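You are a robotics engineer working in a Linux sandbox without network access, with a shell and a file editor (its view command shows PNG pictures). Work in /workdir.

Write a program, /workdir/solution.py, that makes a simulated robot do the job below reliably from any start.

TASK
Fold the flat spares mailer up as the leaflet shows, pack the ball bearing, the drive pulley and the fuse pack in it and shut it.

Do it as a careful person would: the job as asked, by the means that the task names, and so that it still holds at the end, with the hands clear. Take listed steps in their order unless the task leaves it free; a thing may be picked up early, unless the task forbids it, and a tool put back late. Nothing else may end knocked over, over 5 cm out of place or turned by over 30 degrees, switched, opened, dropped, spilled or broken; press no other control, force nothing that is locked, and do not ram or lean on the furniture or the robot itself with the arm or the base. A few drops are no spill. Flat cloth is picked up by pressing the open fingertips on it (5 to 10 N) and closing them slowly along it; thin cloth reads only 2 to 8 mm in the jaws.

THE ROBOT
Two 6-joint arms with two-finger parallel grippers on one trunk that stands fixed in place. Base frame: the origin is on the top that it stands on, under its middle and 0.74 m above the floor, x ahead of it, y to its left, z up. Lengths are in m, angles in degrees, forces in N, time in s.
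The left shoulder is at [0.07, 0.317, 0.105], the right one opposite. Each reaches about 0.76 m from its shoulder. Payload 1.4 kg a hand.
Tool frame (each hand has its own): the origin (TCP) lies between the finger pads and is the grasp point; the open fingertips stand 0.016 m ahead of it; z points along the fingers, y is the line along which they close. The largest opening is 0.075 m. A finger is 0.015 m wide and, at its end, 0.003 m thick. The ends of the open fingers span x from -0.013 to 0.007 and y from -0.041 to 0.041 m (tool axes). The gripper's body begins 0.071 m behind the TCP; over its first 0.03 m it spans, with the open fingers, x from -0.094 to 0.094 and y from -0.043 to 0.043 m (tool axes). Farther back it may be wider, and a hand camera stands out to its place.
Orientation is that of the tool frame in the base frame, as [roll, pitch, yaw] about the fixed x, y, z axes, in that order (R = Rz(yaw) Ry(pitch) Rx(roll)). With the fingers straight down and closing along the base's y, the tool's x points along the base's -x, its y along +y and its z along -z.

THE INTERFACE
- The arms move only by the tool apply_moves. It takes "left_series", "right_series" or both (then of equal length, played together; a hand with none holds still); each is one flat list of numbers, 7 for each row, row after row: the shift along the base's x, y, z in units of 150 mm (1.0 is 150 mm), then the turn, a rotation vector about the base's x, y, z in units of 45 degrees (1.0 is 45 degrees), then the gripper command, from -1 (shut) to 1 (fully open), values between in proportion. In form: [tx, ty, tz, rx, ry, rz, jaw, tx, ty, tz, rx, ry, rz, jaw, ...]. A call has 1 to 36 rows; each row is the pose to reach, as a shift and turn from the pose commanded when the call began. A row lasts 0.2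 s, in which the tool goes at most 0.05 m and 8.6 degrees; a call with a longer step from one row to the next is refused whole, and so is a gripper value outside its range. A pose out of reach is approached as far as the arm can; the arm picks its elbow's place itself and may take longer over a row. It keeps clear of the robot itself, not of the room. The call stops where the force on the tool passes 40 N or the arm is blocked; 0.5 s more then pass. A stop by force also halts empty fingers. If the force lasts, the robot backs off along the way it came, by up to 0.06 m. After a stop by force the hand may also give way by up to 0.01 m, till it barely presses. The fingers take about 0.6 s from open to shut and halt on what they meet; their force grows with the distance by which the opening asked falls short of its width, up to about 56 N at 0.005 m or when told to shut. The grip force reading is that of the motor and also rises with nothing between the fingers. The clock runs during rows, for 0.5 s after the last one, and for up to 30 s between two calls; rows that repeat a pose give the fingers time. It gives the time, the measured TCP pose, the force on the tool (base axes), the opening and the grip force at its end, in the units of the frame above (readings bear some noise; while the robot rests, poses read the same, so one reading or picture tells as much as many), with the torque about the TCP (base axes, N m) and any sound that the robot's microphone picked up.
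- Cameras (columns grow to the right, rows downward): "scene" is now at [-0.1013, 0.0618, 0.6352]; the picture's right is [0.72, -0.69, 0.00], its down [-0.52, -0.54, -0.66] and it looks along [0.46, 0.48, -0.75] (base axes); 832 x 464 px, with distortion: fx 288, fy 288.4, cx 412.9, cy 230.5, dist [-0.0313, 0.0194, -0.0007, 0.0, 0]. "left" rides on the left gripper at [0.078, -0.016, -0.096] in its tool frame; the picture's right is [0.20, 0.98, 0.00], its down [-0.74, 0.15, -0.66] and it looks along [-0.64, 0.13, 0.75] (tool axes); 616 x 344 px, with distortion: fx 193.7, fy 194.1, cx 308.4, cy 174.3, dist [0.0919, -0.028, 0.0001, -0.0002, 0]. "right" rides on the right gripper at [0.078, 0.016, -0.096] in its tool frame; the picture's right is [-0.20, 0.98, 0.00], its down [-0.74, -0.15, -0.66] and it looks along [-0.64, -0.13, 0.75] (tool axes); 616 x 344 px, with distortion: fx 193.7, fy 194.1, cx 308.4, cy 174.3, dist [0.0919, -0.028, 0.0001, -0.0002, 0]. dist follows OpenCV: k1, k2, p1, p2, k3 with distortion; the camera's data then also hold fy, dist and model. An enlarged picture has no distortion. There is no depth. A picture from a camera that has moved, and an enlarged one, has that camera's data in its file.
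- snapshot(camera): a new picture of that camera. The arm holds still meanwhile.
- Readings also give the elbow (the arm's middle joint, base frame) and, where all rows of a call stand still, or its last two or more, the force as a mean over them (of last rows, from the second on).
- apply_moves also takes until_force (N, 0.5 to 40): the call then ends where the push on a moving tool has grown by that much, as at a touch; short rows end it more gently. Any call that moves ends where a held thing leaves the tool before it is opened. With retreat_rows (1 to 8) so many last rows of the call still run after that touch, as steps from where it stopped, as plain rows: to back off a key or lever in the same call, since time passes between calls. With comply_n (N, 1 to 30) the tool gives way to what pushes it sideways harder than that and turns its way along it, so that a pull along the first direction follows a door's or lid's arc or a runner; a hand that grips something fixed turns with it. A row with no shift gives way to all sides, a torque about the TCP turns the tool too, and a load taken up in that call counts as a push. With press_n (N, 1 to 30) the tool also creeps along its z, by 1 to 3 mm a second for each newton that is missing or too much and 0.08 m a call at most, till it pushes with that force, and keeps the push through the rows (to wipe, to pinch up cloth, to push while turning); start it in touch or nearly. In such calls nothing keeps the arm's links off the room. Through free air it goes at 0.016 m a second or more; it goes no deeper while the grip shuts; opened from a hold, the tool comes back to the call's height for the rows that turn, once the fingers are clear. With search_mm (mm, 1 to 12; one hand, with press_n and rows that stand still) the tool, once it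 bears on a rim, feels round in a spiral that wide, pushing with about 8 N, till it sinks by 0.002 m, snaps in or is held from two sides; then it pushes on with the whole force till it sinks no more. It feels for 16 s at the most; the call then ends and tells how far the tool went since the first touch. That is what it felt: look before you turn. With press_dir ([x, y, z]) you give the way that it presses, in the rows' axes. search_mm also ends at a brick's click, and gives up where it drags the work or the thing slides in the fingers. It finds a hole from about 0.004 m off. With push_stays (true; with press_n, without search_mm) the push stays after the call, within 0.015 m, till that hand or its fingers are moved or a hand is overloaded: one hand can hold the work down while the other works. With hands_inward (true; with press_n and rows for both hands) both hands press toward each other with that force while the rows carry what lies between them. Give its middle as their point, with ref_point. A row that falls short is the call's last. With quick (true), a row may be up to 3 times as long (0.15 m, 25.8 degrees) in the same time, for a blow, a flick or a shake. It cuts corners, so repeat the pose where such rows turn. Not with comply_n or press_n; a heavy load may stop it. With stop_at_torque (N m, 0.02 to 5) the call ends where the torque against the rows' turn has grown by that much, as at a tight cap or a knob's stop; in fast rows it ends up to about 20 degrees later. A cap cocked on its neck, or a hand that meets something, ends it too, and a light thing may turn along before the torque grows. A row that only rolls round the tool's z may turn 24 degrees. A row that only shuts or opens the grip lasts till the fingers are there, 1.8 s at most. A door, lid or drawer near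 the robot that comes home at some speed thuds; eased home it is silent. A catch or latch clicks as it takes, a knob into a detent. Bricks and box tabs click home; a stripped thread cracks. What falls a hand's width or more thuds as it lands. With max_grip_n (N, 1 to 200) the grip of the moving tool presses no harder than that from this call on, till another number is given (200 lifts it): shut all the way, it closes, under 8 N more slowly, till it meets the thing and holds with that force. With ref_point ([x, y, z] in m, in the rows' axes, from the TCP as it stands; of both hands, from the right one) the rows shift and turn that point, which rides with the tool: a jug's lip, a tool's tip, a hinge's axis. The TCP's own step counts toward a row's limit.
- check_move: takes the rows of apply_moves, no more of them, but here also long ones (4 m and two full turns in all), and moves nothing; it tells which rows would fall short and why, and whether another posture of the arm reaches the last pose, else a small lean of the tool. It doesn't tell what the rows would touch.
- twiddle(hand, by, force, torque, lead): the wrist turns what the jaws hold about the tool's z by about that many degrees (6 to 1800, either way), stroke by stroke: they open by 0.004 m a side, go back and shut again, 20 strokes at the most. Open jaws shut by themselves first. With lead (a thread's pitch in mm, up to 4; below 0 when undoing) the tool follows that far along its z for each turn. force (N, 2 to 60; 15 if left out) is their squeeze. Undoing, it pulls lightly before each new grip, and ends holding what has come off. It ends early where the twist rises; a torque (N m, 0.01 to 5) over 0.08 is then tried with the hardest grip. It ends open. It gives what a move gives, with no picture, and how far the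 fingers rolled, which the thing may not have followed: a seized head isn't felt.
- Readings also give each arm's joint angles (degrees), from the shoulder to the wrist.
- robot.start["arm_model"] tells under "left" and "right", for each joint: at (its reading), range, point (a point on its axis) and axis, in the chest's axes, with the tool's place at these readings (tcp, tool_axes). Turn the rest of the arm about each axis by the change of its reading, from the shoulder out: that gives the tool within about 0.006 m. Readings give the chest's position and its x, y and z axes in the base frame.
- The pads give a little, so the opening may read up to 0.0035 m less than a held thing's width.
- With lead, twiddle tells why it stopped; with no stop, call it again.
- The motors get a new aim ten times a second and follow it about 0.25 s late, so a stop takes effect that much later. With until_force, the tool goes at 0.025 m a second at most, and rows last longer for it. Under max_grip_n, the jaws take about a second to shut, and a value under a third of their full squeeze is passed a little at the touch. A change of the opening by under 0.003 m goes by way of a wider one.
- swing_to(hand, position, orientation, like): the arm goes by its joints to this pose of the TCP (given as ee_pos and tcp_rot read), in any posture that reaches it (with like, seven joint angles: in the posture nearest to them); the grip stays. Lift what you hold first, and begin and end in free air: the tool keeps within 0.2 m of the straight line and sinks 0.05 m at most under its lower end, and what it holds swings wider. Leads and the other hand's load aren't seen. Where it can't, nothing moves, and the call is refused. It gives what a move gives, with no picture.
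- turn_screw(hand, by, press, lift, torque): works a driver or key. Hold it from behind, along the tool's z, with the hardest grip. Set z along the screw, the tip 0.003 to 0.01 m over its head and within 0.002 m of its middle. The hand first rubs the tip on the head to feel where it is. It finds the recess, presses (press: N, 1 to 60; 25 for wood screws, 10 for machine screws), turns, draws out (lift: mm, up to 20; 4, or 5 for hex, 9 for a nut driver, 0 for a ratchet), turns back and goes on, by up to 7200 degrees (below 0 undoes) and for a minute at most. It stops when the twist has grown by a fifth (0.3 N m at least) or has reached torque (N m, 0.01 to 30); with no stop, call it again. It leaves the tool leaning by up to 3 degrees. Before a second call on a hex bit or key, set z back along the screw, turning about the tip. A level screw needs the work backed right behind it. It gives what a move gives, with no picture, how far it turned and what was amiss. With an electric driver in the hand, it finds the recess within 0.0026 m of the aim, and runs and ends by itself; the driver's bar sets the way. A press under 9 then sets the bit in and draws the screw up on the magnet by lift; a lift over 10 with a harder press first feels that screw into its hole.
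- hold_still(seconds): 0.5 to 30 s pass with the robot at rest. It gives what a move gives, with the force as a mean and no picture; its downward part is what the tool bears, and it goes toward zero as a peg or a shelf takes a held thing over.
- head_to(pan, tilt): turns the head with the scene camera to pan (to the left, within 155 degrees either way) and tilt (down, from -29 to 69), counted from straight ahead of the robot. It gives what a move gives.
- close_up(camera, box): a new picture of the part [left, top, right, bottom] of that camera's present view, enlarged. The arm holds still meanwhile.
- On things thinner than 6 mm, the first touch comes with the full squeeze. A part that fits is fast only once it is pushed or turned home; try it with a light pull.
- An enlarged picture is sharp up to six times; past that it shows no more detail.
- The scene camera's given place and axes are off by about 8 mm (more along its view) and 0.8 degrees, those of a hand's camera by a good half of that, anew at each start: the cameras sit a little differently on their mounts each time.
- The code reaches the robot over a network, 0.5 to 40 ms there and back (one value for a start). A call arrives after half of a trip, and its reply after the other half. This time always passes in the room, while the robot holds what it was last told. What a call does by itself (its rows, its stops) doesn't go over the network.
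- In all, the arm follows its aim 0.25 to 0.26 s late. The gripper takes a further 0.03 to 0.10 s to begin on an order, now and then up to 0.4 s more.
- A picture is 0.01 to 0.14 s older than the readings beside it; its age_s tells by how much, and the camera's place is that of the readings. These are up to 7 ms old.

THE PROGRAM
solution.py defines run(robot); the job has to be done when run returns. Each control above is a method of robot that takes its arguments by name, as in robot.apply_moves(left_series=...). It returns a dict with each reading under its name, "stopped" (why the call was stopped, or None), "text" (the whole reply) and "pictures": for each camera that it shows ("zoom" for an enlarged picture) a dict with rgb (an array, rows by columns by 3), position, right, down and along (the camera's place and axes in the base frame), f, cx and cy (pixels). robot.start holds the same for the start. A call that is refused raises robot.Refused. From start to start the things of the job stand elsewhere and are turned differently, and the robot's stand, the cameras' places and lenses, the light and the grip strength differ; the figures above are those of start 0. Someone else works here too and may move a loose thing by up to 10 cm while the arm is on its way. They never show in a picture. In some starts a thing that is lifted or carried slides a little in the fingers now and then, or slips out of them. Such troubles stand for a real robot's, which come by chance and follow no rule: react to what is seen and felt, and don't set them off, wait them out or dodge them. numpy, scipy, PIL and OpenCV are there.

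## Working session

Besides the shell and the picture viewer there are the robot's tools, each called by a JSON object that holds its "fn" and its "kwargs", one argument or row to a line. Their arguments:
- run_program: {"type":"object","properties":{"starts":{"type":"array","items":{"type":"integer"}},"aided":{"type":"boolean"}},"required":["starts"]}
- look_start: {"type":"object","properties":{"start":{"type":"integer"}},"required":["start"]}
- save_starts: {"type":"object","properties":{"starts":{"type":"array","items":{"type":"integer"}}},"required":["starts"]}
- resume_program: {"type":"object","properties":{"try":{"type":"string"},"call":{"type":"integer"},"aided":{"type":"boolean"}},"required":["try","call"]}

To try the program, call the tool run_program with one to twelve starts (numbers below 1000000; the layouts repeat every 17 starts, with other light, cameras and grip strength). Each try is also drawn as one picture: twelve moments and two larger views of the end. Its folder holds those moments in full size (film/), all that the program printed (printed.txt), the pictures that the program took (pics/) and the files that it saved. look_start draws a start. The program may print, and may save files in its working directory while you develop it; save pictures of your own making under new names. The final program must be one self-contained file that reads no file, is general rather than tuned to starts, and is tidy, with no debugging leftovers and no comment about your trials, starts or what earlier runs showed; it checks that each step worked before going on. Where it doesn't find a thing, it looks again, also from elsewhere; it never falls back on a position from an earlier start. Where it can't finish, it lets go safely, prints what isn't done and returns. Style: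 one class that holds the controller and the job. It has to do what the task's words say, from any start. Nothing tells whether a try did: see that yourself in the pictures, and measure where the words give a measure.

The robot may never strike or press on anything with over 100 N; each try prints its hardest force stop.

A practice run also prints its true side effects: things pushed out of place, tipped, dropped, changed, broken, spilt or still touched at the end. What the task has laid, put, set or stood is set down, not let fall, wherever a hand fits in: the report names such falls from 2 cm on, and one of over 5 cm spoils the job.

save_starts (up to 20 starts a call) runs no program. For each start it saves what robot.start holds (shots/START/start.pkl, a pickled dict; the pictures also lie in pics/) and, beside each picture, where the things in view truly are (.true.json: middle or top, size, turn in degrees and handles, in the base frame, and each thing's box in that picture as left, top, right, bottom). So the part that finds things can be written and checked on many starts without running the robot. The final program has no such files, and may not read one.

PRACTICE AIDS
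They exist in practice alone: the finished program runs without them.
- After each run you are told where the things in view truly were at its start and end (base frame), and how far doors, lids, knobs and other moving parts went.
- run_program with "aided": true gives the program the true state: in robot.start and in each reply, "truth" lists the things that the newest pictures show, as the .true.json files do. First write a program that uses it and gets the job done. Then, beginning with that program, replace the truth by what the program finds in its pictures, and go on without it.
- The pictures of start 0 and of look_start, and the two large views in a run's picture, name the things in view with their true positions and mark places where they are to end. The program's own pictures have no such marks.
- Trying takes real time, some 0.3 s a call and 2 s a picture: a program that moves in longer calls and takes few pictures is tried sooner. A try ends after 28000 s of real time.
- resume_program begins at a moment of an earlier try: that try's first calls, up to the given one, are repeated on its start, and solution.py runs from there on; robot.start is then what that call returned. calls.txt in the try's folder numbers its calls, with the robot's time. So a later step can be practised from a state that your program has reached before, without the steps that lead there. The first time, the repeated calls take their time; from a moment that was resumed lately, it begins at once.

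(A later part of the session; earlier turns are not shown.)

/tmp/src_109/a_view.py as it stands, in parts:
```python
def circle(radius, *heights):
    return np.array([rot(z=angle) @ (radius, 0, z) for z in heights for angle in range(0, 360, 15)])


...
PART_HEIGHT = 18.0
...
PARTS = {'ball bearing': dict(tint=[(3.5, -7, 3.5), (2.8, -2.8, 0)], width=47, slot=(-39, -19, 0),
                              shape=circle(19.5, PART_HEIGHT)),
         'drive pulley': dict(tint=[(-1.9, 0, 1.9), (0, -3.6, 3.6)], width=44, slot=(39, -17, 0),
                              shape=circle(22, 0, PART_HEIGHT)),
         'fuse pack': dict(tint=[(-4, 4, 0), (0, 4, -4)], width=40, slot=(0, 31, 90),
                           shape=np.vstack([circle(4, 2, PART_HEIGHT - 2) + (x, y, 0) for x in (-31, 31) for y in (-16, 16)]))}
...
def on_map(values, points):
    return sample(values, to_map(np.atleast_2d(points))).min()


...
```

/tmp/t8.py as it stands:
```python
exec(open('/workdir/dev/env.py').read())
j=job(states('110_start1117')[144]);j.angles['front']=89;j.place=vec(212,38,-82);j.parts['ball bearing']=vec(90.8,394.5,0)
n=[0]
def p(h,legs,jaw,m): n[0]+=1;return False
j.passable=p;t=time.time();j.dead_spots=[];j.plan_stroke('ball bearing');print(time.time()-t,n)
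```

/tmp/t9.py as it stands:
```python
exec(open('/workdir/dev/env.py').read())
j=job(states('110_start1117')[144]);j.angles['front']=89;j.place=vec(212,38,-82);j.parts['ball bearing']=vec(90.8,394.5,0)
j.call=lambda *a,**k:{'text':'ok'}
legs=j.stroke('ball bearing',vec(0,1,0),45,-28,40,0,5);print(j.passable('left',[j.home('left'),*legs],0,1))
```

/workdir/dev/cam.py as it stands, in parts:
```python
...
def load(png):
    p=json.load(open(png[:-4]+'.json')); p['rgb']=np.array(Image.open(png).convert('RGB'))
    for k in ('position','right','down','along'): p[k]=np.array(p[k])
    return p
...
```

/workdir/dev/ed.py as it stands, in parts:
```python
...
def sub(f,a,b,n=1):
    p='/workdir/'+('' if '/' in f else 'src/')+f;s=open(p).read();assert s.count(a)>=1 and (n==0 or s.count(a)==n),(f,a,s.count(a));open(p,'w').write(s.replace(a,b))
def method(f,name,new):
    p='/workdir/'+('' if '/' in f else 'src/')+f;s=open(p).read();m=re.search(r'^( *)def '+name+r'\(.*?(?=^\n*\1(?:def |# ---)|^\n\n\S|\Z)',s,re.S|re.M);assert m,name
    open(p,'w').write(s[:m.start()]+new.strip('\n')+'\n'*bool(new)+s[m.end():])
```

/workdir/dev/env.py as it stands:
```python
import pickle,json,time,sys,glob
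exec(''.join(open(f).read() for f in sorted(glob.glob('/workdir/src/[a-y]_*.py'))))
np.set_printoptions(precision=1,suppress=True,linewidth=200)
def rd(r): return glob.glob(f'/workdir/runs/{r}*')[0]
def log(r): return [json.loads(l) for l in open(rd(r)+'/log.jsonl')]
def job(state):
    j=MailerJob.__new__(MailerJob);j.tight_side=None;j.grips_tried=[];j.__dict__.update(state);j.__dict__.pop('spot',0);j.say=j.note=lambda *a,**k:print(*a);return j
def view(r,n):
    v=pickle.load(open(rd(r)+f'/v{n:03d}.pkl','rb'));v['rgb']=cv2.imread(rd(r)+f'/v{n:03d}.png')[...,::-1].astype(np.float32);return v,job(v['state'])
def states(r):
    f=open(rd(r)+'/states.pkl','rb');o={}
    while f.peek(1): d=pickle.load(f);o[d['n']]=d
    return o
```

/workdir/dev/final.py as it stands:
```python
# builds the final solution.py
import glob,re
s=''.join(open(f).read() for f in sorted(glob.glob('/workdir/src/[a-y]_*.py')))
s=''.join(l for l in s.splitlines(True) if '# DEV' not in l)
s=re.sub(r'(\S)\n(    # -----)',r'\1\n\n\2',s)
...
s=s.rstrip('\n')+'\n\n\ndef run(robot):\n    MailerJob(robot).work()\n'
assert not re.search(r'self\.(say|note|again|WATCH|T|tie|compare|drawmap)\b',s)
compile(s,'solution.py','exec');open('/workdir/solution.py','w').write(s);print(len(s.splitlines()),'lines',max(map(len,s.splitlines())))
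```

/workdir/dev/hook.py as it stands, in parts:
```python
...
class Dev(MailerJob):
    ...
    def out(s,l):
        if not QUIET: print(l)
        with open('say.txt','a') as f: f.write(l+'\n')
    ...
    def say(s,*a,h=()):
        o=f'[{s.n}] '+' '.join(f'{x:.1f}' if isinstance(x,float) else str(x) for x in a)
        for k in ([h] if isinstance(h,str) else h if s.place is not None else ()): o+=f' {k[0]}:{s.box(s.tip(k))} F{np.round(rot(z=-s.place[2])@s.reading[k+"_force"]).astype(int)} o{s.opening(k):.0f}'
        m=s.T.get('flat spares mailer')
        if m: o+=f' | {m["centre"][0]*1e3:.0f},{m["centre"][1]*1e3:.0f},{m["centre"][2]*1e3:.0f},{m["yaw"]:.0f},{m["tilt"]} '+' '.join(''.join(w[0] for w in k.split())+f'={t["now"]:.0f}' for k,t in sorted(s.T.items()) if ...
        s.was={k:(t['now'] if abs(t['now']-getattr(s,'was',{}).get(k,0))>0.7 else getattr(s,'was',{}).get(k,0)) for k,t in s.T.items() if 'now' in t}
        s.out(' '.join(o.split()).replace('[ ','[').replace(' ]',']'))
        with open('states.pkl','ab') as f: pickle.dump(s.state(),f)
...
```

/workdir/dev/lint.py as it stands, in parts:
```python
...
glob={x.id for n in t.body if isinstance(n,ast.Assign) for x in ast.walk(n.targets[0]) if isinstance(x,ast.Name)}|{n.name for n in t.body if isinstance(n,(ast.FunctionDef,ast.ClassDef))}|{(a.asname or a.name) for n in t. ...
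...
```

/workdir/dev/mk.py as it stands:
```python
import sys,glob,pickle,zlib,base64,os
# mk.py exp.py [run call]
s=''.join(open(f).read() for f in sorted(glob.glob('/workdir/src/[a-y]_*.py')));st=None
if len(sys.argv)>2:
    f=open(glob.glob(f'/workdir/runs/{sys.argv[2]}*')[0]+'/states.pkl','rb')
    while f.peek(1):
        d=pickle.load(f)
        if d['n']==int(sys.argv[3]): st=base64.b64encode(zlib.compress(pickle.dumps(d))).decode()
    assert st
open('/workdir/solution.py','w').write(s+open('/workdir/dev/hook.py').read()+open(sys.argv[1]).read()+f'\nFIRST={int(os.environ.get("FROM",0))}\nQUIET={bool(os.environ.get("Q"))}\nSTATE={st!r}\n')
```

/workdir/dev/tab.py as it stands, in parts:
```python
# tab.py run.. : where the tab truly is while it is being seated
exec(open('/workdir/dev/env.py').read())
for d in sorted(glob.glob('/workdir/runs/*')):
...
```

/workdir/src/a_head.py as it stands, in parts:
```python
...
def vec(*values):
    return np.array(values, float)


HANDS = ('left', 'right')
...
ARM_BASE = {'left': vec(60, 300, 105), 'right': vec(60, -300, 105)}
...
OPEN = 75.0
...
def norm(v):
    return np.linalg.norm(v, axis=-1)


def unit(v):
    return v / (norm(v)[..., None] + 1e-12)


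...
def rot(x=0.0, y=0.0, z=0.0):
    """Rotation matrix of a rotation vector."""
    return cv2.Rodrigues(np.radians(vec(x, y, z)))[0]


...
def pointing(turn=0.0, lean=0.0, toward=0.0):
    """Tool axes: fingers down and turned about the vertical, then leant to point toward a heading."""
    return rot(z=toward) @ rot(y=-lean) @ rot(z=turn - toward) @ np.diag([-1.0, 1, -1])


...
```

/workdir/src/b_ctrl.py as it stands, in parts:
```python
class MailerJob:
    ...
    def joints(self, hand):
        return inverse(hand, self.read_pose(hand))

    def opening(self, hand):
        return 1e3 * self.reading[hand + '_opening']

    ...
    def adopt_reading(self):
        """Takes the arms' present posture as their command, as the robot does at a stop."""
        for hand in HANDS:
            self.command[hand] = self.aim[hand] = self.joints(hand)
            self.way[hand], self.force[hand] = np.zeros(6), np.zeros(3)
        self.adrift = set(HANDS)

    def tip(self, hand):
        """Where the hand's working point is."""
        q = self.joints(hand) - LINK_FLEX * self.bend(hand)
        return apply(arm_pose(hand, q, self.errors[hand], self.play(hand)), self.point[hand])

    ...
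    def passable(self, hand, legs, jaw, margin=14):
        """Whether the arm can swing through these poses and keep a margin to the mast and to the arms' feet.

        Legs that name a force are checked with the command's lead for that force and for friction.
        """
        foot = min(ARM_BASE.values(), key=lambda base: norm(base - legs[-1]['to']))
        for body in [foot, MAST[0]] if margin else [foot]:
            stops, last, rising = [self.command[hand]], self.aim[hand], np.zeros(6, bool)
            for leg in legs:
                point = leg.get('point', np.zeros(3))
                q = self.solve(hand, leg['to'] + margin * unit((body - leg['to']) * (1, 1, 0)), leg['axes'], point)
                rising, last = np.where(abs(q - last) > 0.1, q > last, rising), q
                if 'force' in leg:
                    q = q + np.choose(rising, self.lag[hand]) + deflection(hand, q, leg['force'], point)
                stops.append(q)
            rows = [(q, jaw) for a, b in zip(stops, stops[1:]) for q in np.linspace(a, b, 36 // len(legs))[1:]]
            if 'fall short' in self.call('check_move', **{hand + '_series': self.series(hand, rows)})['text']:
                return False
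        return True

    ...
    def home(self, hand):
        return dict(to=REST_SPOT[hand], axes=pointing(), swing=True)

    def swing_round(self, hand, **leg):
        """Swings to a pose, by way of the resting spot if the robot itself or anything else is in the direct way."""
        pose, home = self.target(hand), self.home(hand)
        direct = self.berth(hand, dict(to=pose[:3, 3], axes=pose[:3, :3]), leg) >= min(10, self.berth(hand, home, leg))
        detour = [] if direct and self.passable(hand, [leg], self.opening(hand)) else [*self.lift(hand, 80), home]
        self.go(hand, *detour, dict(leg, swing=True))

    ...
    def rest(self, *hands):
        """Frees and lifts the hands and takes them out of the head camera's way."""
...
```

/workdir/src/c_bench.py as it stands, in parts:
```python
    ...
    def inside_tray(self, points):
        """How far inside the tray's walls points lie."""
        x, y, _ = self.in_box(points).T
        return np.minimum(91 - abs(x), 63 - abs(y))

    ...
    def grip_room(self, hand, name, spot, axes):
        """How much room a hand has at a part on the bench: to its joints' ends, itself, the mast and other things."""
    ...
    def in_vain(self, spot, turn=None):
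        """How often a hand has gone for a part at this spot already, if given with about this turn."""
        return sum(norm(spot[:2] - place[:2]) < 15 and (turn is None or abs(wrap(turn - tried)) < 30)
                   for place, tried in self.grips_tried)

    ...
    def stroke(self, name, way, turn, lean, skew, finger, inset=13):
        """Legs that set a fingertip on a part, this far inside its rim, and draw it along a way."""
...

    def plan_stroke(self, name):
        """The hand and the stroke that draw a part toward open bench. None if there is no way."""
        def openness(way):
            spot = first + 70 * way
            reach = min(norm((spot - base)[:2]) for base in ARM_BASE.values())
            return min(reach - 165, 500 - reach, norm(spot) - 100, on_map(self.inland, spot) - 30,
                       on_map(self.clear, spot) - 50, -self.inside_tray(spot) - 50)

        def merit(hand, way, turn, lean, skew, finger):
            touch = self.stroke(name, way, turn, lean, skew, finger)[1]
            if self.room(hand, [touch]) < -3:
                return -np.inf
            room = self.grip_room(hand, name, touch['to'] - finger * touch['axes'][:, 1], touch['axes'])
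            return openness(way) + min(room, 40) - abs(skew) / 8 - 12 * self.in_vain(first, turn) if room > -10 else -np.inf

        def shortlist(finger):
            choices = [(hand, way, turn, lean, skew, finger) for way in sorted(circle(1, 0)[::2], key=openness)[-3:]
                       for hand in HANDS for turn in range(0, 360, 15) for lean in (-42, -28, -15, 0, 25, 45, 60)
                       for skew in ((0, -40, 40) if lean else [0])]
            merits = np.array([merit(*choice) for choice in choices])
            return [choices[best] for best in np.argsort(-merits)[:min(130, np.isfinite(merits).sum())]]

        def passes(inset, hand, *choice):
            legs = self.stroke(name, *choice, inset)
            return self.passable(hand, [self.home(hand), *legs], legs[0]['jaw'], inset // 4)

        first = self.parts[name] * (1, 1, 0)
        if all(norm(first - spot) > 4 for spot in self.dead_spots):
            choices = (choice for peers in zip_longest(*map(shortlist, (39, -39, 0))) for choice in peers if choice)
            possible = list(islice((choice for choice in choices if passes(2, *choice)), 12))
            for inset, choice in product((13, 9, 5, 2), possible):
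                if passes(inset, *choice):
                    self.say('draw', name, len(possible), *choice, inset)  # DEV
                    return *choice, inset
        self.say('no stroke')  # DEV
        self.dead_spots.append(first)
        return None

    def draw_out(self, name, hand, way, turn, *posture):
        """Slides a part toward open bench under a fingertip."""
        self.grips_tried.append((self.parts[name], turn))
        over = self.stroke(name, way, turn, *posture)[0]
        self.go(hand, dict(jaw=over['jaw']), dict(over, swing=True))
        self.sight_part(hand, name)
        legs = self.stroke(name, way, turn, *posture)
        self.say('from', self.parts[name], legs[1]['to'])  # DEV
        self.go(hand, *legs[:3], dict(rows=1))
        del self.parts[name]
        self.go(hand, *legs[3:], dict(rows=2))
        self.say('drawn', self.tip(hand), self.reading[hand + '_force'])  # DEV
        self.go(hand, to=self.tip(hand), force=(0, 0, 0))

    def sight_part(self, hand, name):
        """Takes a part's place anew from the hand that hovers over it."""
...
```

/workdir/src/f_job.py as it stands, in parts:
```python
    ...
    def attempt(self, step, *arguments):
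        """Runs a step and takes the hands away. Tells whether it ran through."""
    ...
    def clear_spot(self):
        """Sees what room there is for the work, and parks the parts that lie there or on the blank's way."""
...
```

{"fn": "resume_program", "kwargs": {
  "try": "109_start1117",
  "call": 561,
  "aided": true
}}

```text
start 1117: the program ran to its end; ended at 1204 s after 332 calls; force stops 0; side effects: none; picture: runs/116_start1117/film.png
truly, at the start (base frame, m): flat spares mailer middle [0.16, 0.082, 0.002], turned -65.0 degrees; ball bearing middle [0.043, -0.106, 0.009], turned -71.0 degrees; flat spares mailer inside top [0.162, 0.083, 0.003], turned -65.0 degrees; drive pulley middle [0.002, 0.481, 0.009], turned -38.0 degrees; fuse pack middle [0.145, -0.188, 0.009], turned -38.0 degrees; flat spares mailer lid flap middle [0.399, 0.196, 0.002], turned to 0.0 degrees (shut 90.0, open 0.0); leaflet middle [0.454, -0.246, 0.133], turned -88.0 degrees; flat spares mailer left lid wing middle [0.281, 0.256, 0.002], turned to 0.0 degrees (shut 90.0, open 0.0); flat spares mailer lid middle [0.324, 0.16, 0.002], turned to -0.0 degrees (shut 90.0, open 0.0); flat spares mailer left back ear middle [0.194, 0.226, 0.002], turned to 0.0 degrees (shut 90.0, open 0.0); flat spares mailer right lid wing middle [0.371, 0.066, 0.002], turned to 0.0 degrees (shut 90.0, open 0.0); flat spares mailer back wall middle [0.244, 0.122, 0.002], turned to -0.0 degrees (shut 90.0, open 0.0); parts carton middle [0.487, 0.53, 0.032], turned -90.0 degrees; parts bin middle [0.475, 0.53, 0.038], turned -92.0 degrees; flat spares mailer right side middle [0.21, -0.022, 0.002], turned to 0.0 degrees (shut 90.0, open 0.0); flat spares mailer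 right back ear middle [0.293, 0.018, 0.002], turned to 0.0 degrees (shut 90.0, open 0.0)
truly, at the end (base frame, m): flat spares mailer middle [0.217, 0.032, 0.002], turned -81.0 degrees; ball bearing middle [0.092, 0.387, 0.009], turned 87.0 degrees; flat spares mailer inside top [0.219, 0.032, 0.003], turned -81.0 degrees; drive pulley middle [0.002, 0.481, 0.009], turned -38.0 degrees; fuse pack middle [0.145, -0.188, 0.009], turned -38.0 degrees; flat spares mailer left lid wing middle [0.359, 0.143, 0.077], turned to 90.2 degrees (shut 90.0, open 0.0); flat spares mailer left side middle [0.203, 0.122, 0.026], turned to 89.3 degrees (shut 90.0, open 0.0); flat spares mailer left back ear middle [0.271, 0.106, 0.026], turned to 92.3 degrees (shut 90.0, open 0.0); leaflet middle [0.469, -0.24, 0.133], turned -91.0 degrees; flat spares mailer right side middle [0.232, -0.058, 0.026], turned to 90.6 degrees (shut 90.0, open 0.0); flat spares mailer back wall middle [0.306, 0.046, 0.014], turned to 32.2 degrees (shut 90.0, open 0.0); flat spares mailer lid middle [0.38, 0.058, 0.06], turned to -1.3 degrees (shut 90.0, open 0.0); flat spares mailer lid flap middle [0.429, 0.066, 0.112], turned to 73.9 degrees (shut 90.0, open 0.0); flat spares mailer wall top middle [0.152, 0.021, 0.049], turned to 91.3 degrees (shut 90.0, open 0.0); flat spares mailer inner wall middle [0.156, 0.022, 0.026], turned to 87.8 degrees (shut 90.0, open 0.0); flat spares mailer right back ear middle [0.292, -0.021, 0.025], turned to 92.0 degrees (shut 90.0, open 0.0)
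truly, parts that move: flat spares mailer lid flap turns from 90 (shut) to 0 (open) degrees: 0 at the start, 0 to 73.9 on the way, 73.9 at the end; flat spares mailer left lid wing turns from 90 (shut) to 0 (open) degrees: 0 at the start, 0 to 90.2 on the way, 90.2 at the end; flat spares mailer lid turns from 90 (shut) to 0 (open) degrees: -0 at the start, -1.3 to -0 on the way, -1.3 at the end; flat spares mailer left back ear turns from 90 (shut) to 0 (open) degrees: 0 at the start, 0 to 92.3 on the way, 92.3 at the end; flat spares mailer right lid wing turns from 90 (shut) to 0 (open) degrees: 0 at the start, 0 to 89.7 on the way, 89.7 at the end; flat spares mailer back wall turns from 90 (shut) to 0 (open) degrees: -0 at the start, -0 to 32.2 on the way, 32.2 at the end; flat spares mailer right side turns from 90 (shut) to 0 (open) degrees: 0 at the start, 0 to 90.6 on the way, 90.6 at the end; flat spares mailer right back ear turns from 90 (shut) to 0 (open) degrees: 0 at the start, 0 to 92 on the way, 92 at the end
A step was cut short: a hand fell short of its path
A step was cut short: a hand fell short of its path
```

```bash
cd /workdir; grep -v "^obs\|  (" runs/116_start1117/say.txt | cut -c1-220 | head -30
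```

```text
{'front': 0, 'top': 91, 'inner': 88, 'back': 32, 'lid': -1, 'flap': 74, 'left side': 89, 'right side': 91, 'left wing': 90, 'right wing': 0, 'left front ear': 90, 'right front ear': 0, 'left back ear': 92, 'right back ea
[222] pick ball bearing [87.4 395.5 0.] -inf left 0 0 75.0 | 217,32,2,-81,0 bw=32 iw=88 lbe=92 lfe=90 llw=90 ls=89 l=-1 lf=74 rbe=92 rs=91 wt=91
[367] draw ball bearing 12 left [0.5 0.9 0.] 30 -15 40 0 13 | 217,32,2,-81,0
[370] from [87.1 395.7 540.] [90.4 401.3 18.] | 217,32,2,-81,0 fw=89 rlw=90
  >>371 left hand out of reach, approached as far as the arm can: row 3 (row 3: the arm would meet the robot's body; short by 0.007 m and 0.0 degrees)
[371] TROUBLE put_in a hand fell short of its path | 217,32,2,-81,0
[378] [0.092, 0.387, 0.009] | 217,32,2,-81,0
[446] pick ball bearing [87.1 395.7 540.] -inf left 0 0 75.0 | 217,32,2,-81,0
[465] draw ball bearing 12 left [0.5 0.9 0.] 105 0 0 39 13 | 217,32,2,-81,0
[468] from [87.3 394.7 472.5] [91.3 399.8 18.] | 217,32,2,-81,0
  >>469 left hand out of reach, approached as far as the arm can: row 4 (row 4: the arm would meet the robot's body; short by 0.006 m and 0.0 degrees)
[469] TROUBLE put_in a hand fell short of its path | 217,32,2,-81,0
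[476] [0.092, 0.387, 0.009] | 217,32,2,-81,0
[476] end t= 1203.6 | 217,32,2,-81,0
```

```bash
cd /workdir; cat > dev/x3.py <<'E'
ONCE=False
def main(s):
    s.reading=s.robot.start;s.adopt_reading();s.rest()
    hand='left';n='ball bearing';s.parts[n]=vec(87.3,395,0)
    C=Dev.call
    def call(s,c,**k):
        if c=='apply_moves' and s.loud: print(' pre:',s.robot.check_move(**k)['text'][:170])
        r=C(s,c,**k)
        if c=='check_move': print(' chk:',r['text'][:170])
        return r
    Dev.call=call;s.loud=False
    for ch in((105,0,0,39,13),(30,-15,40,0,13)):
        legs=s.stroke(n,rot(z=60)@(1,0,0),*ch);print(ch,s.passable(hand,[s.home(hand),*legs],legs[0]['jaw'],3))
        s.go(hand,dict(jaw=legs[0]['jaw']));print('jaw set',s.passable(hand,[s.home(hand),*legs],legs[0]['jaw'],0))
        def go():
            s.go(hand,dict(legs[0],swing=True));print('there',s.passable(hand,legs,legs[0]['jaw'],0),s.joints(hand));s.loud=True
            try: s.go(hand,*legs[:3])
            finally: s.loud=False;print(s.tip(hand))
        s.attempt(go)
E
Q=1 python3 dev/mk.py dev/x3.py 110_start1117 144
```

```text
(no output)
```

{"fn": "resume_program", "kwargs": {
  "try": "109_start1117",
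  "call": 4
}}

```text
start 1117: the program ran to its end; ended at 50 s after 35 calls; force stops 0; side effects: none; picture: runs/117_start1117/film.png
truly, at the start (base frame, m): flat spares mailer middle [0.16, 0.082, 0.002], turned -65.0 degrees; ball bearing middle [0.043, -0.106, 0.009], turned -71.0 degrees; flat spares mailer inside top [0.162, 0.083, 0.003], turned -65.0 degrees; drive pulley middle [0.002, 0.481, 0.009], turned -38.0 degrees; fuse pack middle [0.145, -0.188, 0.009], turned -38.0 degrees; flat spares mailer lid flap middle [0.399, 0.196, 0.002], turned to 0.0 degrees (shut 90.0, open 0.0); leaflet middle [0.454, -0.246, 0.133], turned -88.0 degrees; flat spares mailer left lid wing middle [0.281, 0.256, 0.002], turned to 0.0 degrees (shut 90.0, open 0.0); flat spares mailer lid middle [0.324, 0.16, 0.002], turned to -0.0 degrees (shut 90.0, open 0.0); flat spares mailer left back ear middle [0.194, 0.226, 0.002], turned to 0.0 degrees (shut 90.0, open 0.0); flat spares mailer right lid wing middle [0.371, 0.066, 0.002], turned to 0.0 degrees (shut 90.0, open 0.0); flat spares mailer back wall middle [0.244, 0.122, 0.002], turned to -0.0 degrees (shut 90.0, open 0.0); parts carton middle [0.487, 0.53, 0.032], turned -90.0 degrees; parts bin middle [0.475, 0.53, 0.038], turned -92.0 degrees; flat spares mailer right side middle [0.21, -0.022, 0.002], turned to 0.0 degrees (shut 90.0, open 0.0); flat spares mailer right back ear middle [0.293, 0.018, 0.002], turned to 0.0 degrees (shut 90.0, open 0.0)
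truly, at the end (base frame, m): flat spares mailer middle [0.16, 0.082, 0.002], turned -65.0 degrees; ball bearing middle [0.043, -0.106, 0.009], turned -71.0 degrees; flat spares mailer inside top [0.162, 0.083, 0.003], turned -65.0 degrees; drive pulley middle [0.002, 0.481, 0.009], turned -38.0 degrees; fuse pack middle [0.145, -0.188, 0.009], turned -38.0 degrees; flat spares mailer left lid wing middle [0.281, 0.256, 0.002], turned to 0.0 degrees (shut 90.0, open 0.0); flat spares mailer left back ear middle [0.194, 0.226, 0.002], turned to 0.0 degrees (shut 90.0, open 0.0); flat spares mailer lid middle [0.324, 0.16, 0.002], turned to -0.0 degrees (shut 90.0, open 0.0); leaflet middle [0.454, -0.246, 0.133], turned -88.0 degrees; flat spares mailer back wall middle [0.244, 0.122, 0.002], turned to -0.0 degrees (shut 90.0, open 0.0); flat spares mailer lid flap middle [0.399, 0.196, 0.002], turned to 0.0 degrees (shut 90.0, open 0.0); flat spares mailer left side middle [0.11, 0.187, 0.002], turned to 0.0 degrees (shut 90.0, open 0.0); flat spares mailer right lid wing middle [0.371, 0.066, 0.002], turned to 0.0 degrees (shut 90.0, open 0.0); flat spares mailer left front ear middle [0.025, 0.146, 0.002], turned to -0.0 degrees (shut 90.0, open 0.0); flat spares mailer right back ear middle [0.293, 0.018, 0.002], turned to 0.0 degrees (shut 90.0, open 0.0); flat spares mailer right front ear middle [0.124, -0.063, 0.002], turned to -0.0 degrees (shut 90.0, open 0.0)
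truly, parts that move: flat spares mailer lid flap turns from 90 (shut) to 0 (open) degrees: 0 at the start, 0 to 0 on the way, 0 at the end; flat spares mailer left lid wing turns from 90 (shut) to 0 (open) degrees: 0 at the start, 0 to 0 on the way, 0 at the end; flat spares mailer lid turns from 90 (shut) to 0 (open) degrees: -0 at the start, -0 to -0 on the way, -0 at the end; flat spares mailer left back ear turns from 90 (shut) to 0 (open) degrees: 0 at the start, 0 to 0 on the way, 0 at the end; flat spares mailer right lid wing turns from 90 (shut) to 0 (open) degrees: 0 at the start, 0 to 0 on the way, 0 at the end; flat spares mailer back wall turns from 90 (shut) to 0 (open) degrees: -0 at the start, -0 to -0 on the way, -0 at the end; flat spares mailer right side turns from 90 (shut) to 0 (open) degrees: 0 at the start, 0 to 0 on the way, 0 at the end; flat spares mailer right back ear turns from 90 (shut) to 0 (open) degrees: 0 at the start, 0 to 0 on the way, 0 at the end
 chk: left hand would fall short: row 11, 12, 13, 14, 15, 16, 17, 18, 19, 20, 21, 22, 23, 24, 25 (row 11: the arm would meet the robot's body; short by 0.003 m and 0.0 degrees;
(105, 0, 0, 39, 13) False
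 chk: left hand would fall short: row 12, 13, 14, 15, 16, 17, 18, 19, 20, 21, 22, 23, 24, 25 (row 12: the arm would meet the robot's body; short by 0.007 m and 0.0 degrees; ano
jaw set False
 chk: left hand would fall short: row 10, 11, 12, 13, 14, 15, 16, 17, 18, 19, 20, 21, 22, 23, 24 (row 10: the arm would meet the robot's body; short by 0.006 m and 0.0 degrees;
there False [ 67.3 -23.8 132.9  69.7   1.1 -35.7]
 pre: left hand would fall short: row 3, 4, 5, 6, 7, 8, 9, 10 (row 3: the arm would meet the robot's body; short by 0.004 m and 0.0 degrees; no clear posture reaches the last p
[ 93.8 410.6  56.4]
A step was cut short: a hand fell short of its path
 chk: every row is in reach
 chk: every row is in reach
(30, -15, 40, 0, 13) True
 chk: left hand would fall short: row 11, 12, 13, 14, 15, 16, 17, 18, 19, 20, 21, 22, 23, 24, 25 (row 11: the arm would meet the robot's body; short by 0.005 m and 0.0 degrees;
jaw set False
 chk: left hand would fall short: row 10, 11, 12, 13, 14, 15, 16, 17, 18 (row 10: the arm would meet the robot's body; short by 0.007 m and 0.0 degrees; another posture of the 
there False [ 61.2 -12.7 129.7  77.3  -2.4  33.7]
 pre: left hand would fall short: row 3, 4, 5, 6, 7, 8, 9, 10 (row 3: the arm would meet the robot's body; short by 0.003 m and 0.0 degrees; another posture of the arm reaches 
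[ 96.2 409.7  56.5]
A step was cut short: a hand fell short of its path
```

```bash
cd /workdir
python3 - <<'E'
exec(open('/workdir/dev/ed.py').read())
sub('b_ctrl.py','''        Legs that name a force are checked with the command's lead for that force and for friction.
        """
''','''        The robot checks with the jaws as they stand, so empty ones are set first. Legs that name
        a force are checked with the command's lead for that force and for friction.
        """
        if not self.carrying and abs(self.jaw[hand] - jaw) > 4:
            self.go(hand, jaw=jaw, rows=4)
''')
sub('b_ctrl.py','self.passable(hand, [leg], self.opening(hand))','self.passable(hand, [leg], self.jaw[hand])')
method('c_bench.py','stroke','''
    def stroke(self, name, way, turn, lean, finger, inset=13):
        """Legs that set a fingertip on a part, this far inside its rim, and draw it along a way."""
        rim = max(PARTS[name]['shape'] * (1, 1, 0) @ rot(z=self.parts[name][2]).T, key=way.dot)
        touch = vec(*self.parts[name][:2], PART_HEIGHT) + rim - inset * unit(rim)
        press = vec(0, 0, -min(5, 3 + inset / 4))
        return [dict(to=touch + shift, force=force, speed=30, axes=pointing(turn, lean, turn), point=vec(0, finger, 0))
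                for shift, force in ((20 * way + (0, 0, 45), 0 * press), (vec(0, 0, 12), 0 * press), (0, 0 * press),
                                     (0, press), (0, press + 2.5 * way), (70 * way, press + 2.5 * way))]
''')
method('c_bench.py','plan_stroke','''
    def plan_stroke(self, name):
        """The hand and the stroke that draw a part toward open bench. None if there is no way."""
        def openness(way):
            spot = first + 70 * way
            reach = min(norm((spot - base)[:2]) for base in ARM_BASE.values())
            return min(reach - 165, 500 - reach, norm(spot) - 100, on_map(self.inland, spot) - 30,
                       on_map(self.clear, spot) - 50, -self.inside_tray(spot) - 50)

        def merit(hand, way, turn, lean, finger):
            touch = self.stroke(name, way, turn, lean, finger)[2]
            room = self.grip_room(hand, name, touch['to'] - finger * touch['axes'][:, 1], touch['axes'])
            return openness(way) + min(room, 40) - 12 * self.in_vain(first, turn) if room > -10 else -np.inf

        def passes(inset, hand, *choice):
            return self.passable(hand, [self.home(hand), *self.stroke(name, *choice, inset)], OPEN, (inset - 4) / 3)

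        first = self.parts[name] * (1, 1, 0)
        if any(norm(first - spot) < 4 for spot in self.dead_spots):
            return None
        choices = list(product(HANDS, sorted(circle(1, 0)[::2], key=openness)[-3:], range(0, 360, 15),
                               (-42, -28, 0, 25, 45, 60), (39, -39)))
        merits = np.array([merit(*choice) for choice in choices])
        choices = [choices[best] for best in np.argsort(-merits)[:min(250, np.isfinite(merits).sum())]]
        for inset, choice in product((13, 10, 7, 4), islice((choice for choice in choices if passes(4, *choice)), 12)):
            if passes(inset, *choice):
                self.say('draw', name, *choice, inset)  # DEV
                return *choice, inset
        self.say('no stroke')  # DEV
        self.dead_spots.append(first)
        return None
''')
method('c_bench.py','draw_out','''
    def draw_out(self, name, hand, way, turn, *posture):
        """Slides a part toward open bench under a fingertip."""
        self.grips_tried.append((self.parts[name], turn))
        self.go(hand, **self.stroke(name, way, turn, *posture)[0], jaw=OPEN, swing=True)
        self.sight_part(hand, name)
        legs = self.stroke(name, way, turn, *posture)
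        self.say('from', self.parts[name], legs[2]['to'])  # DEV
        del self.parts[name]
        self.go(hand, *legs[:4], dict(rows=1), *legs[4:], dict(rows=2))
        self.say('drawn', self.tip(hand), self.reading[hand + '_force'])  # DEV
        self.go(hand, to=self.tip(hand), force=(0, 0, 0))
''')
E
grep -n "passable\|swing_round" src/*.py | cut -c1-170; python3 /tmp/t8.py; sed -i "s/45,-28,40,0,5/45,-28,39,5/; s/\*legs\],0,1/*legs],j.jaw['left'],1/" /tmp/t9.py; python3 /tmp/t9.py; cat src/c_blank.py | sed -n 26,130p
```

```text
src/b_ctrl.py:161:    def passable(self, hand, legs, jaw, margin=14):
src/b_ctrl.py:249:    def swing_round(self, hand, **leg):
src/b_ctrl.py:253:        detour = [] if direct and self.passable(hand, [leg], self.jaw[hand]) else [*self.lift(hand, 80), home]
src/c_bench.py:128:                if self.passable(hand, [self.home(hand), *way_down], jaw, margin):
src/c_bench.py:165:            return self.passable(hand, [self.home(hand), *self.stroke(name, *choice, inset)], OPEN, (inset - 4) / 3)
src/c_bench.py:266:        self.swing_round(hand, to=vec(x, y, 45), axes=pointing(turn, lean, turn))
src/c_bench.py:283:        self.swing_round(hand, to=self.at(150 * SIDE[hand], 0, 80), axes=axes)
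no stroke
5.975688219070435 [223]
True

    def spot(self, step):
        """Where the mailer is to lie for a step."""
        if self.tight_side == 'left':
            x, y, yaw = TIGHT_SPOTS[' '.join(OTHER.get(word, word) for word in step.split())]
            return self.arms_offset() + (x, -y, -180 - yaw)
        return self.arms_offset() + (TIGHT_SPOTS[step] if self.tight_side else WORK_SPOT)

    def drag_blank(self):
        """Slides and turns the blank under the fingertips to the work spot."""
        goal, margin = self.spot('blank'), 15
        for tries in range(20):
            if not self.locate_blank():
                self.seek('blank', lambda camera: camera == 'scene' and self.locate_blank())
            middle = apply(flat_frame(self.place), BLANK_MIDDLE)
            shift = apply(flat_frame(goal), BLANK_MIDDLE) - middle
            turn = wrap(goal[2] - self.place[2])
            self.say('drag', shift, turn)  # DEV
            if max(norm(shift) / 3, abs(turn)) < (2 if self.tight_side and tries < 6 else 4):
                return
            turn /= np.ceil(abs(turn) / 72 + 1e-6)
            for share in (1, 0.5, 0) if norm(shift) < 90 else (0,):
                tracks = self.drag_tracks(middle, shift, share * turn, margin)
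                if len(tracks) == 2:
                    break
            if not self.attempt(self.drag_along, tracks):
                margin = min(margin + 10, 55)
        raise Failed('the blank would not come to the work spot')

    def drag_tracks(self, middle, shift, turn, margin):
        """For each hand that can follow it, the track of a spot on its side of the blank."""
        on_card = distance_from(~footprint(apply(flat_frame(self.place), OUTLINE)))

        def tracks_round(centre, span):
            tracks = {}
            for hand in HANDS:
                spot = centre + rot(z=-turn / 2) @ vec(0, -span * SIDE[hand], 0)
                track = [middle + share * shift + rot(z=share * turn) @ (spot - middle)
                         for share in np.linspace(0, 1, 7)]
                reach = norm((track - ARM_BASE[hand])[:, :2])
                if (on_map(on_card, spot) < 14 or on_map(self.inland, track) < 20
                        or reach.min() < 135 + margin or reach.max() > 480
                        or hand == self.tight_side and np.max(track, 0)[0] > WORK_SPOT[0] - 15):
                    continue
                for twist in (20, -15, 55):
                    axes = pointing(twist * SIDE[hand], 15, 75 * SIDE[hand])
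                    if (min(foot_room(hand, frame(p, axes)) for p in track) > margin
                            and self.room(hand, [dict(to=p, axes=axes) for p in track]) > 8):
                        tracks[hand] = track, axes
                        break
            return tracks

        grips = sorted(((self.at(x, y, CARD), span, abs(x)) for x in (-40, 0, 40) for y in range(-55, 200, 15)
                        for span in (100, 80)), key=lambda grip: abs(grip[0][0] - 270) - 3 * grip[1] + grip[2])
        tracks = max((tracks_round(*grip[:2]) for grip in grips), key=len)
        if not tracks and not turn:
            raise Failed('the blank is out of reach')
        return tracks

    def drag_along(self, tracks):
        expected = self.place
        for height in (55, 110):
            self.move(**{hand: dict(to=track[0] + (0, 0, height), axes=axes, swing=True)
                         for hand, (track, axes) in tracks.items()})
            if all([self.sight_blank(hand) for hand in tracks]):
                break
            if self.locate_blank() and norm(wrap(self.place - expected)) > 15:
                raise Failed('the blank has moved')
        paths = {}
        for hand, (track, _) in tracks.items():
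            pulls = [2.8 * unit(b - a) + (0, 0, -5) for a, b in zip(track, track[1:])]
            paths[hand] = [dict(to=track[0] + (0, 0, 12), jaw=0, swing=True), dict(to=track[0], speed=25),
                           dict(force=(0, 0, -5), rows=2), dict(force=pulls[0])]
            paths[hand] += [dict(to=p, force=pull) for p, pull in zip(track[1:], pulls)] + [dict(rows=2)]
        self.move(**paths)
        for _ in range(3):
            behind = {hand: (track[-1] - self.tip(hand)) * (1, 1, 0) for hand, (track, _) in tracks.items()}
            if max(map(norm, behind.values())) < 4:
                break
            self.move(**{hand: dict(to=self.target(hand)[:3, 3] + gap.clip(-15, 15)) for hand, gap in behind.items()})
        self.move(**{hand: dict(to=self.tip(hand), force=(0, 0, -3)) for hand in tracks})

    def calibrate(self):
        """Learns both arms' errors by looking at the blank from poses like those of the work."""
        self.sightings = {hand: [] for hand in HANDS}
        for number, (x, y, z, *hold) in enumerate(CALIBRATION_POSES):
            try:
                self.move(**{hand: dict(to=self.at(SIDE[hand] * x, y, z), axes=self.hold(hand, *hold), jaw=0, swing=True)
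                             for hand in HANDS})
            except Failed:
                self.rest()
                continue
            self.settle(*HANDS, within=9)
            for hand in HANDS:
                if not number:
                    self.sight_fingers(hand)
                self.sight_blank(hand, limit=15)
        if min([self.fit_arm(hand, limit=15) for hand in HANDS]) < 5:
            raise Failed('the hand cameras do not make out the blank')
        self.rest()
```

```bash
cd /workdir; cat > /tmp/t10.py <<'E'
exec(open('/workdir/dev/env.py').read())
import re
for d in sorted(glob.glob('/workdir/runs/089_*')+glob.glob('/workdir/runs/102_*')+glob.glob('/workdir/runs/110_*')):
    say=open(d+'/say.txt').read()
    S={};f=open(d+'/states.pkl','rb')
    while f.peek(1): s=pickle.load(f);S[s['n']]=s
    for m in list(re.finditer(r'\[(\d+)\] pick (\w+ \w+) \[[^]]*\] \S+ (left|right) \S+ (\S+)(?:(?!pick).)*?\] park \(([^|\n]*)',say,re.S))[:1]:
        j=job(S[int(m[1])]);j.say=lambda *a,**k:None;j.drawmap=lambda *a:None;name,hand=m[2],m[3];out=[]
        j.passable=lambda *a:True;j.plan_grip=lambda n:0;j.pick_up=lambda n,g:(hand,int(m[4]));j.swing_round=lambda *a,**k:0
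        j.set_down=lambda h,n,p,a:out.append((n,p))
        j.attempt=lambda f:f() or True
        if j.angles['front']: continue
        j.clear_spot()
        old=[float(x) for x in re.findall(r'-?\d+\.?\d*',m[5].replace('float64',''))][1:3]
        p=dict(out).get(name)
        print(d[14:],name,hand,j.parts[name][:2].round(),'old',old,round(norm(old-ARM_BASE[hand][:2])),'new',p[:2],round(norm((p-ARM_BASE[hand])[:2])),round(on_map(j.inland,p)),round(on_map(j.clear,p)))
E
timeout 300 python3 /tmp/t10.py; python3 dev/final.py && python3 dev/lint.py
```

```text
089_start12 ball bearing right [  40. -114.] old [232.0, -240.0] 182 new [ 248. -236.] 199 392 115
089_start29 ball bearing left [  32. -108.] old [160.0, 444.0] 175 new [236. 464.] 241 359 132
089_start51 drive pulley left [264.   3.] old [196.0, 424.0] 184 new [212. 488.] 242 272 171
089_start52 drive pulley right [ 357. -238.] old [360.0, -400.0] 316 new [ 356. -400.] 312 71 465
089_start53 drive pulley right [419. -61.] old [224.0, -324.0] 166 new [ 224. -324.] 166 70 294
089_start54 ball bearing left [290. 247.] old [308.0, 404.0] 269 new [308. 404.] 269 88 382
089_start57 drive pulley right [ 350. -524.] old [128.0, -628.0] 335 new [ 128. -628.] 335 272 249
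089_start58 drive pulley left [380.  12.] old [164.0, 608.0] 325 new [164. 608.] 325 336 85
089_start62 drive pulley right [ 221. -176.] old [196.0, -228.0] 154 new [  32. -456.] 158 48 393
089_start67 drive pulley left [382.  16.] old [236.0, 400.0] 202 new [272. 412.] 240 220 224
102_start1066 ball bearing right [  52. -103.] old [232.0, -400.0] 199 new [ 264. -428.] 241 318 86
102_start1074 drive pulley right [ 282. -216.] old [312.0, -400.0] 271 new [ 312. -400.] 271 80 450
102_start1083 ball bearing left [  39. -103.] old [160.0, 444.0] 175 new [236. 464.] 241 368 136
110_start1105 drive pulley left [259.   8.] old [188.0, 424.0] 178 new [212. 492.] 245 272 179
110_start1109 drive pulley right [ 392. -141.] old [224.0, -332.0] 167 new [ 224. -332.] 167 60 142
110_start1117 ball bearing right [  39. -103.] old [232.0, -400.0] 199 new [ 160. -452.] 182 241 86
1922 lines 127
UNDEFINED shut tries
```

```bash
cd /workdir; cat dev/final.py; grep -n "def shut(" -A22 solution.py
```

```text
# builds the final solution.py
import glob,re
s=''.join(open(f).read() for f in sorted(glob.glob('/workdir/src/[a-y]_*.py')))
s=''.join(l for l in s.splitlines(True) if '# DEV' not in l)
s=re.sub(r'(\S)\n(    # -----)',r'\1\n\n\2',s)
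s=s.replace('for tries in range(4):\n            self.recentre(spot)','for _ in range(4):\n            self.recentre(spot)')
s=s.replace('for tries in range(4):\n            if not down','for _ in range(4):\n            if not down')
s=re.sub(r'\n+(    # -----)',r'\n\n\1',s)
s=re.sub(r'\n{4,}',r'\n\n\n',s)
s=re.sub(r'\n+class MailerJob',r'\n\n\nclass MailerJob',s)
s=s.rstrip('\n')+'\n\n\ndef run(robot):\n    MailerJob(robot).work()\n'
assert not re.search(r'self\.(say|note|again|WATCH|T|tie|compare|drawmap)\b',s)
compile(s,'solution.py','exec');open('/workdir/solution.py','w').write(s);print(len(s.splitlines()),'lines',max(map(len,s.splitlines())))
1889:    def shut(self):
1890-        hand, down = OTHER.get(self.tight_side, 'right'), False
1891-        for _ in range(4):
1892-            if not down:
1893-                self.recentre('tray')
1894-                if tries:
1895-                    self.observe(*SPRUNG_LID)
1896-                self.attempt(self.shut_lid, hand)
1897-                if not self.lid_is_down():
1898-                    continue
1899-            pressed = self.attempt(self.press_lid, hand)
1900-            down = self.lid_is_down()
1901-            if pressed and down:
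1902-                return
1903-        raise Failed('the lid does not stay shut')
1904-
1905-    def work(self):
1906-        """Does the stages in their order. If one can't be done, lets go and tells what is left."""
1907-        stages = {'finding the things': self.survey, 'laying out the blank': self.lay_out,
1908-                  'the sides': self.fold_sides, 'the ears': self.fold_ears, 'the front wall': self.fold_front,
1909-                  'the back wall and the flap': self.fold_back, 'the wings': self.fold_wings,
1910-                  'packing the parts': self.pack, 'shutting the lid': self.shut}
1911-        for done, stage in enumerate(stages.values()):
```

```bash
cd /workdir; sed -i "/if not down/d" dev/final.py; python3 dev/final.py && python3 dev/lint.py; cp solution.py /tmp/solution_118.py; rm -rf /tmp/src_118; cp -r src /tmp/src_118
```

```text
1922 lines 127
```

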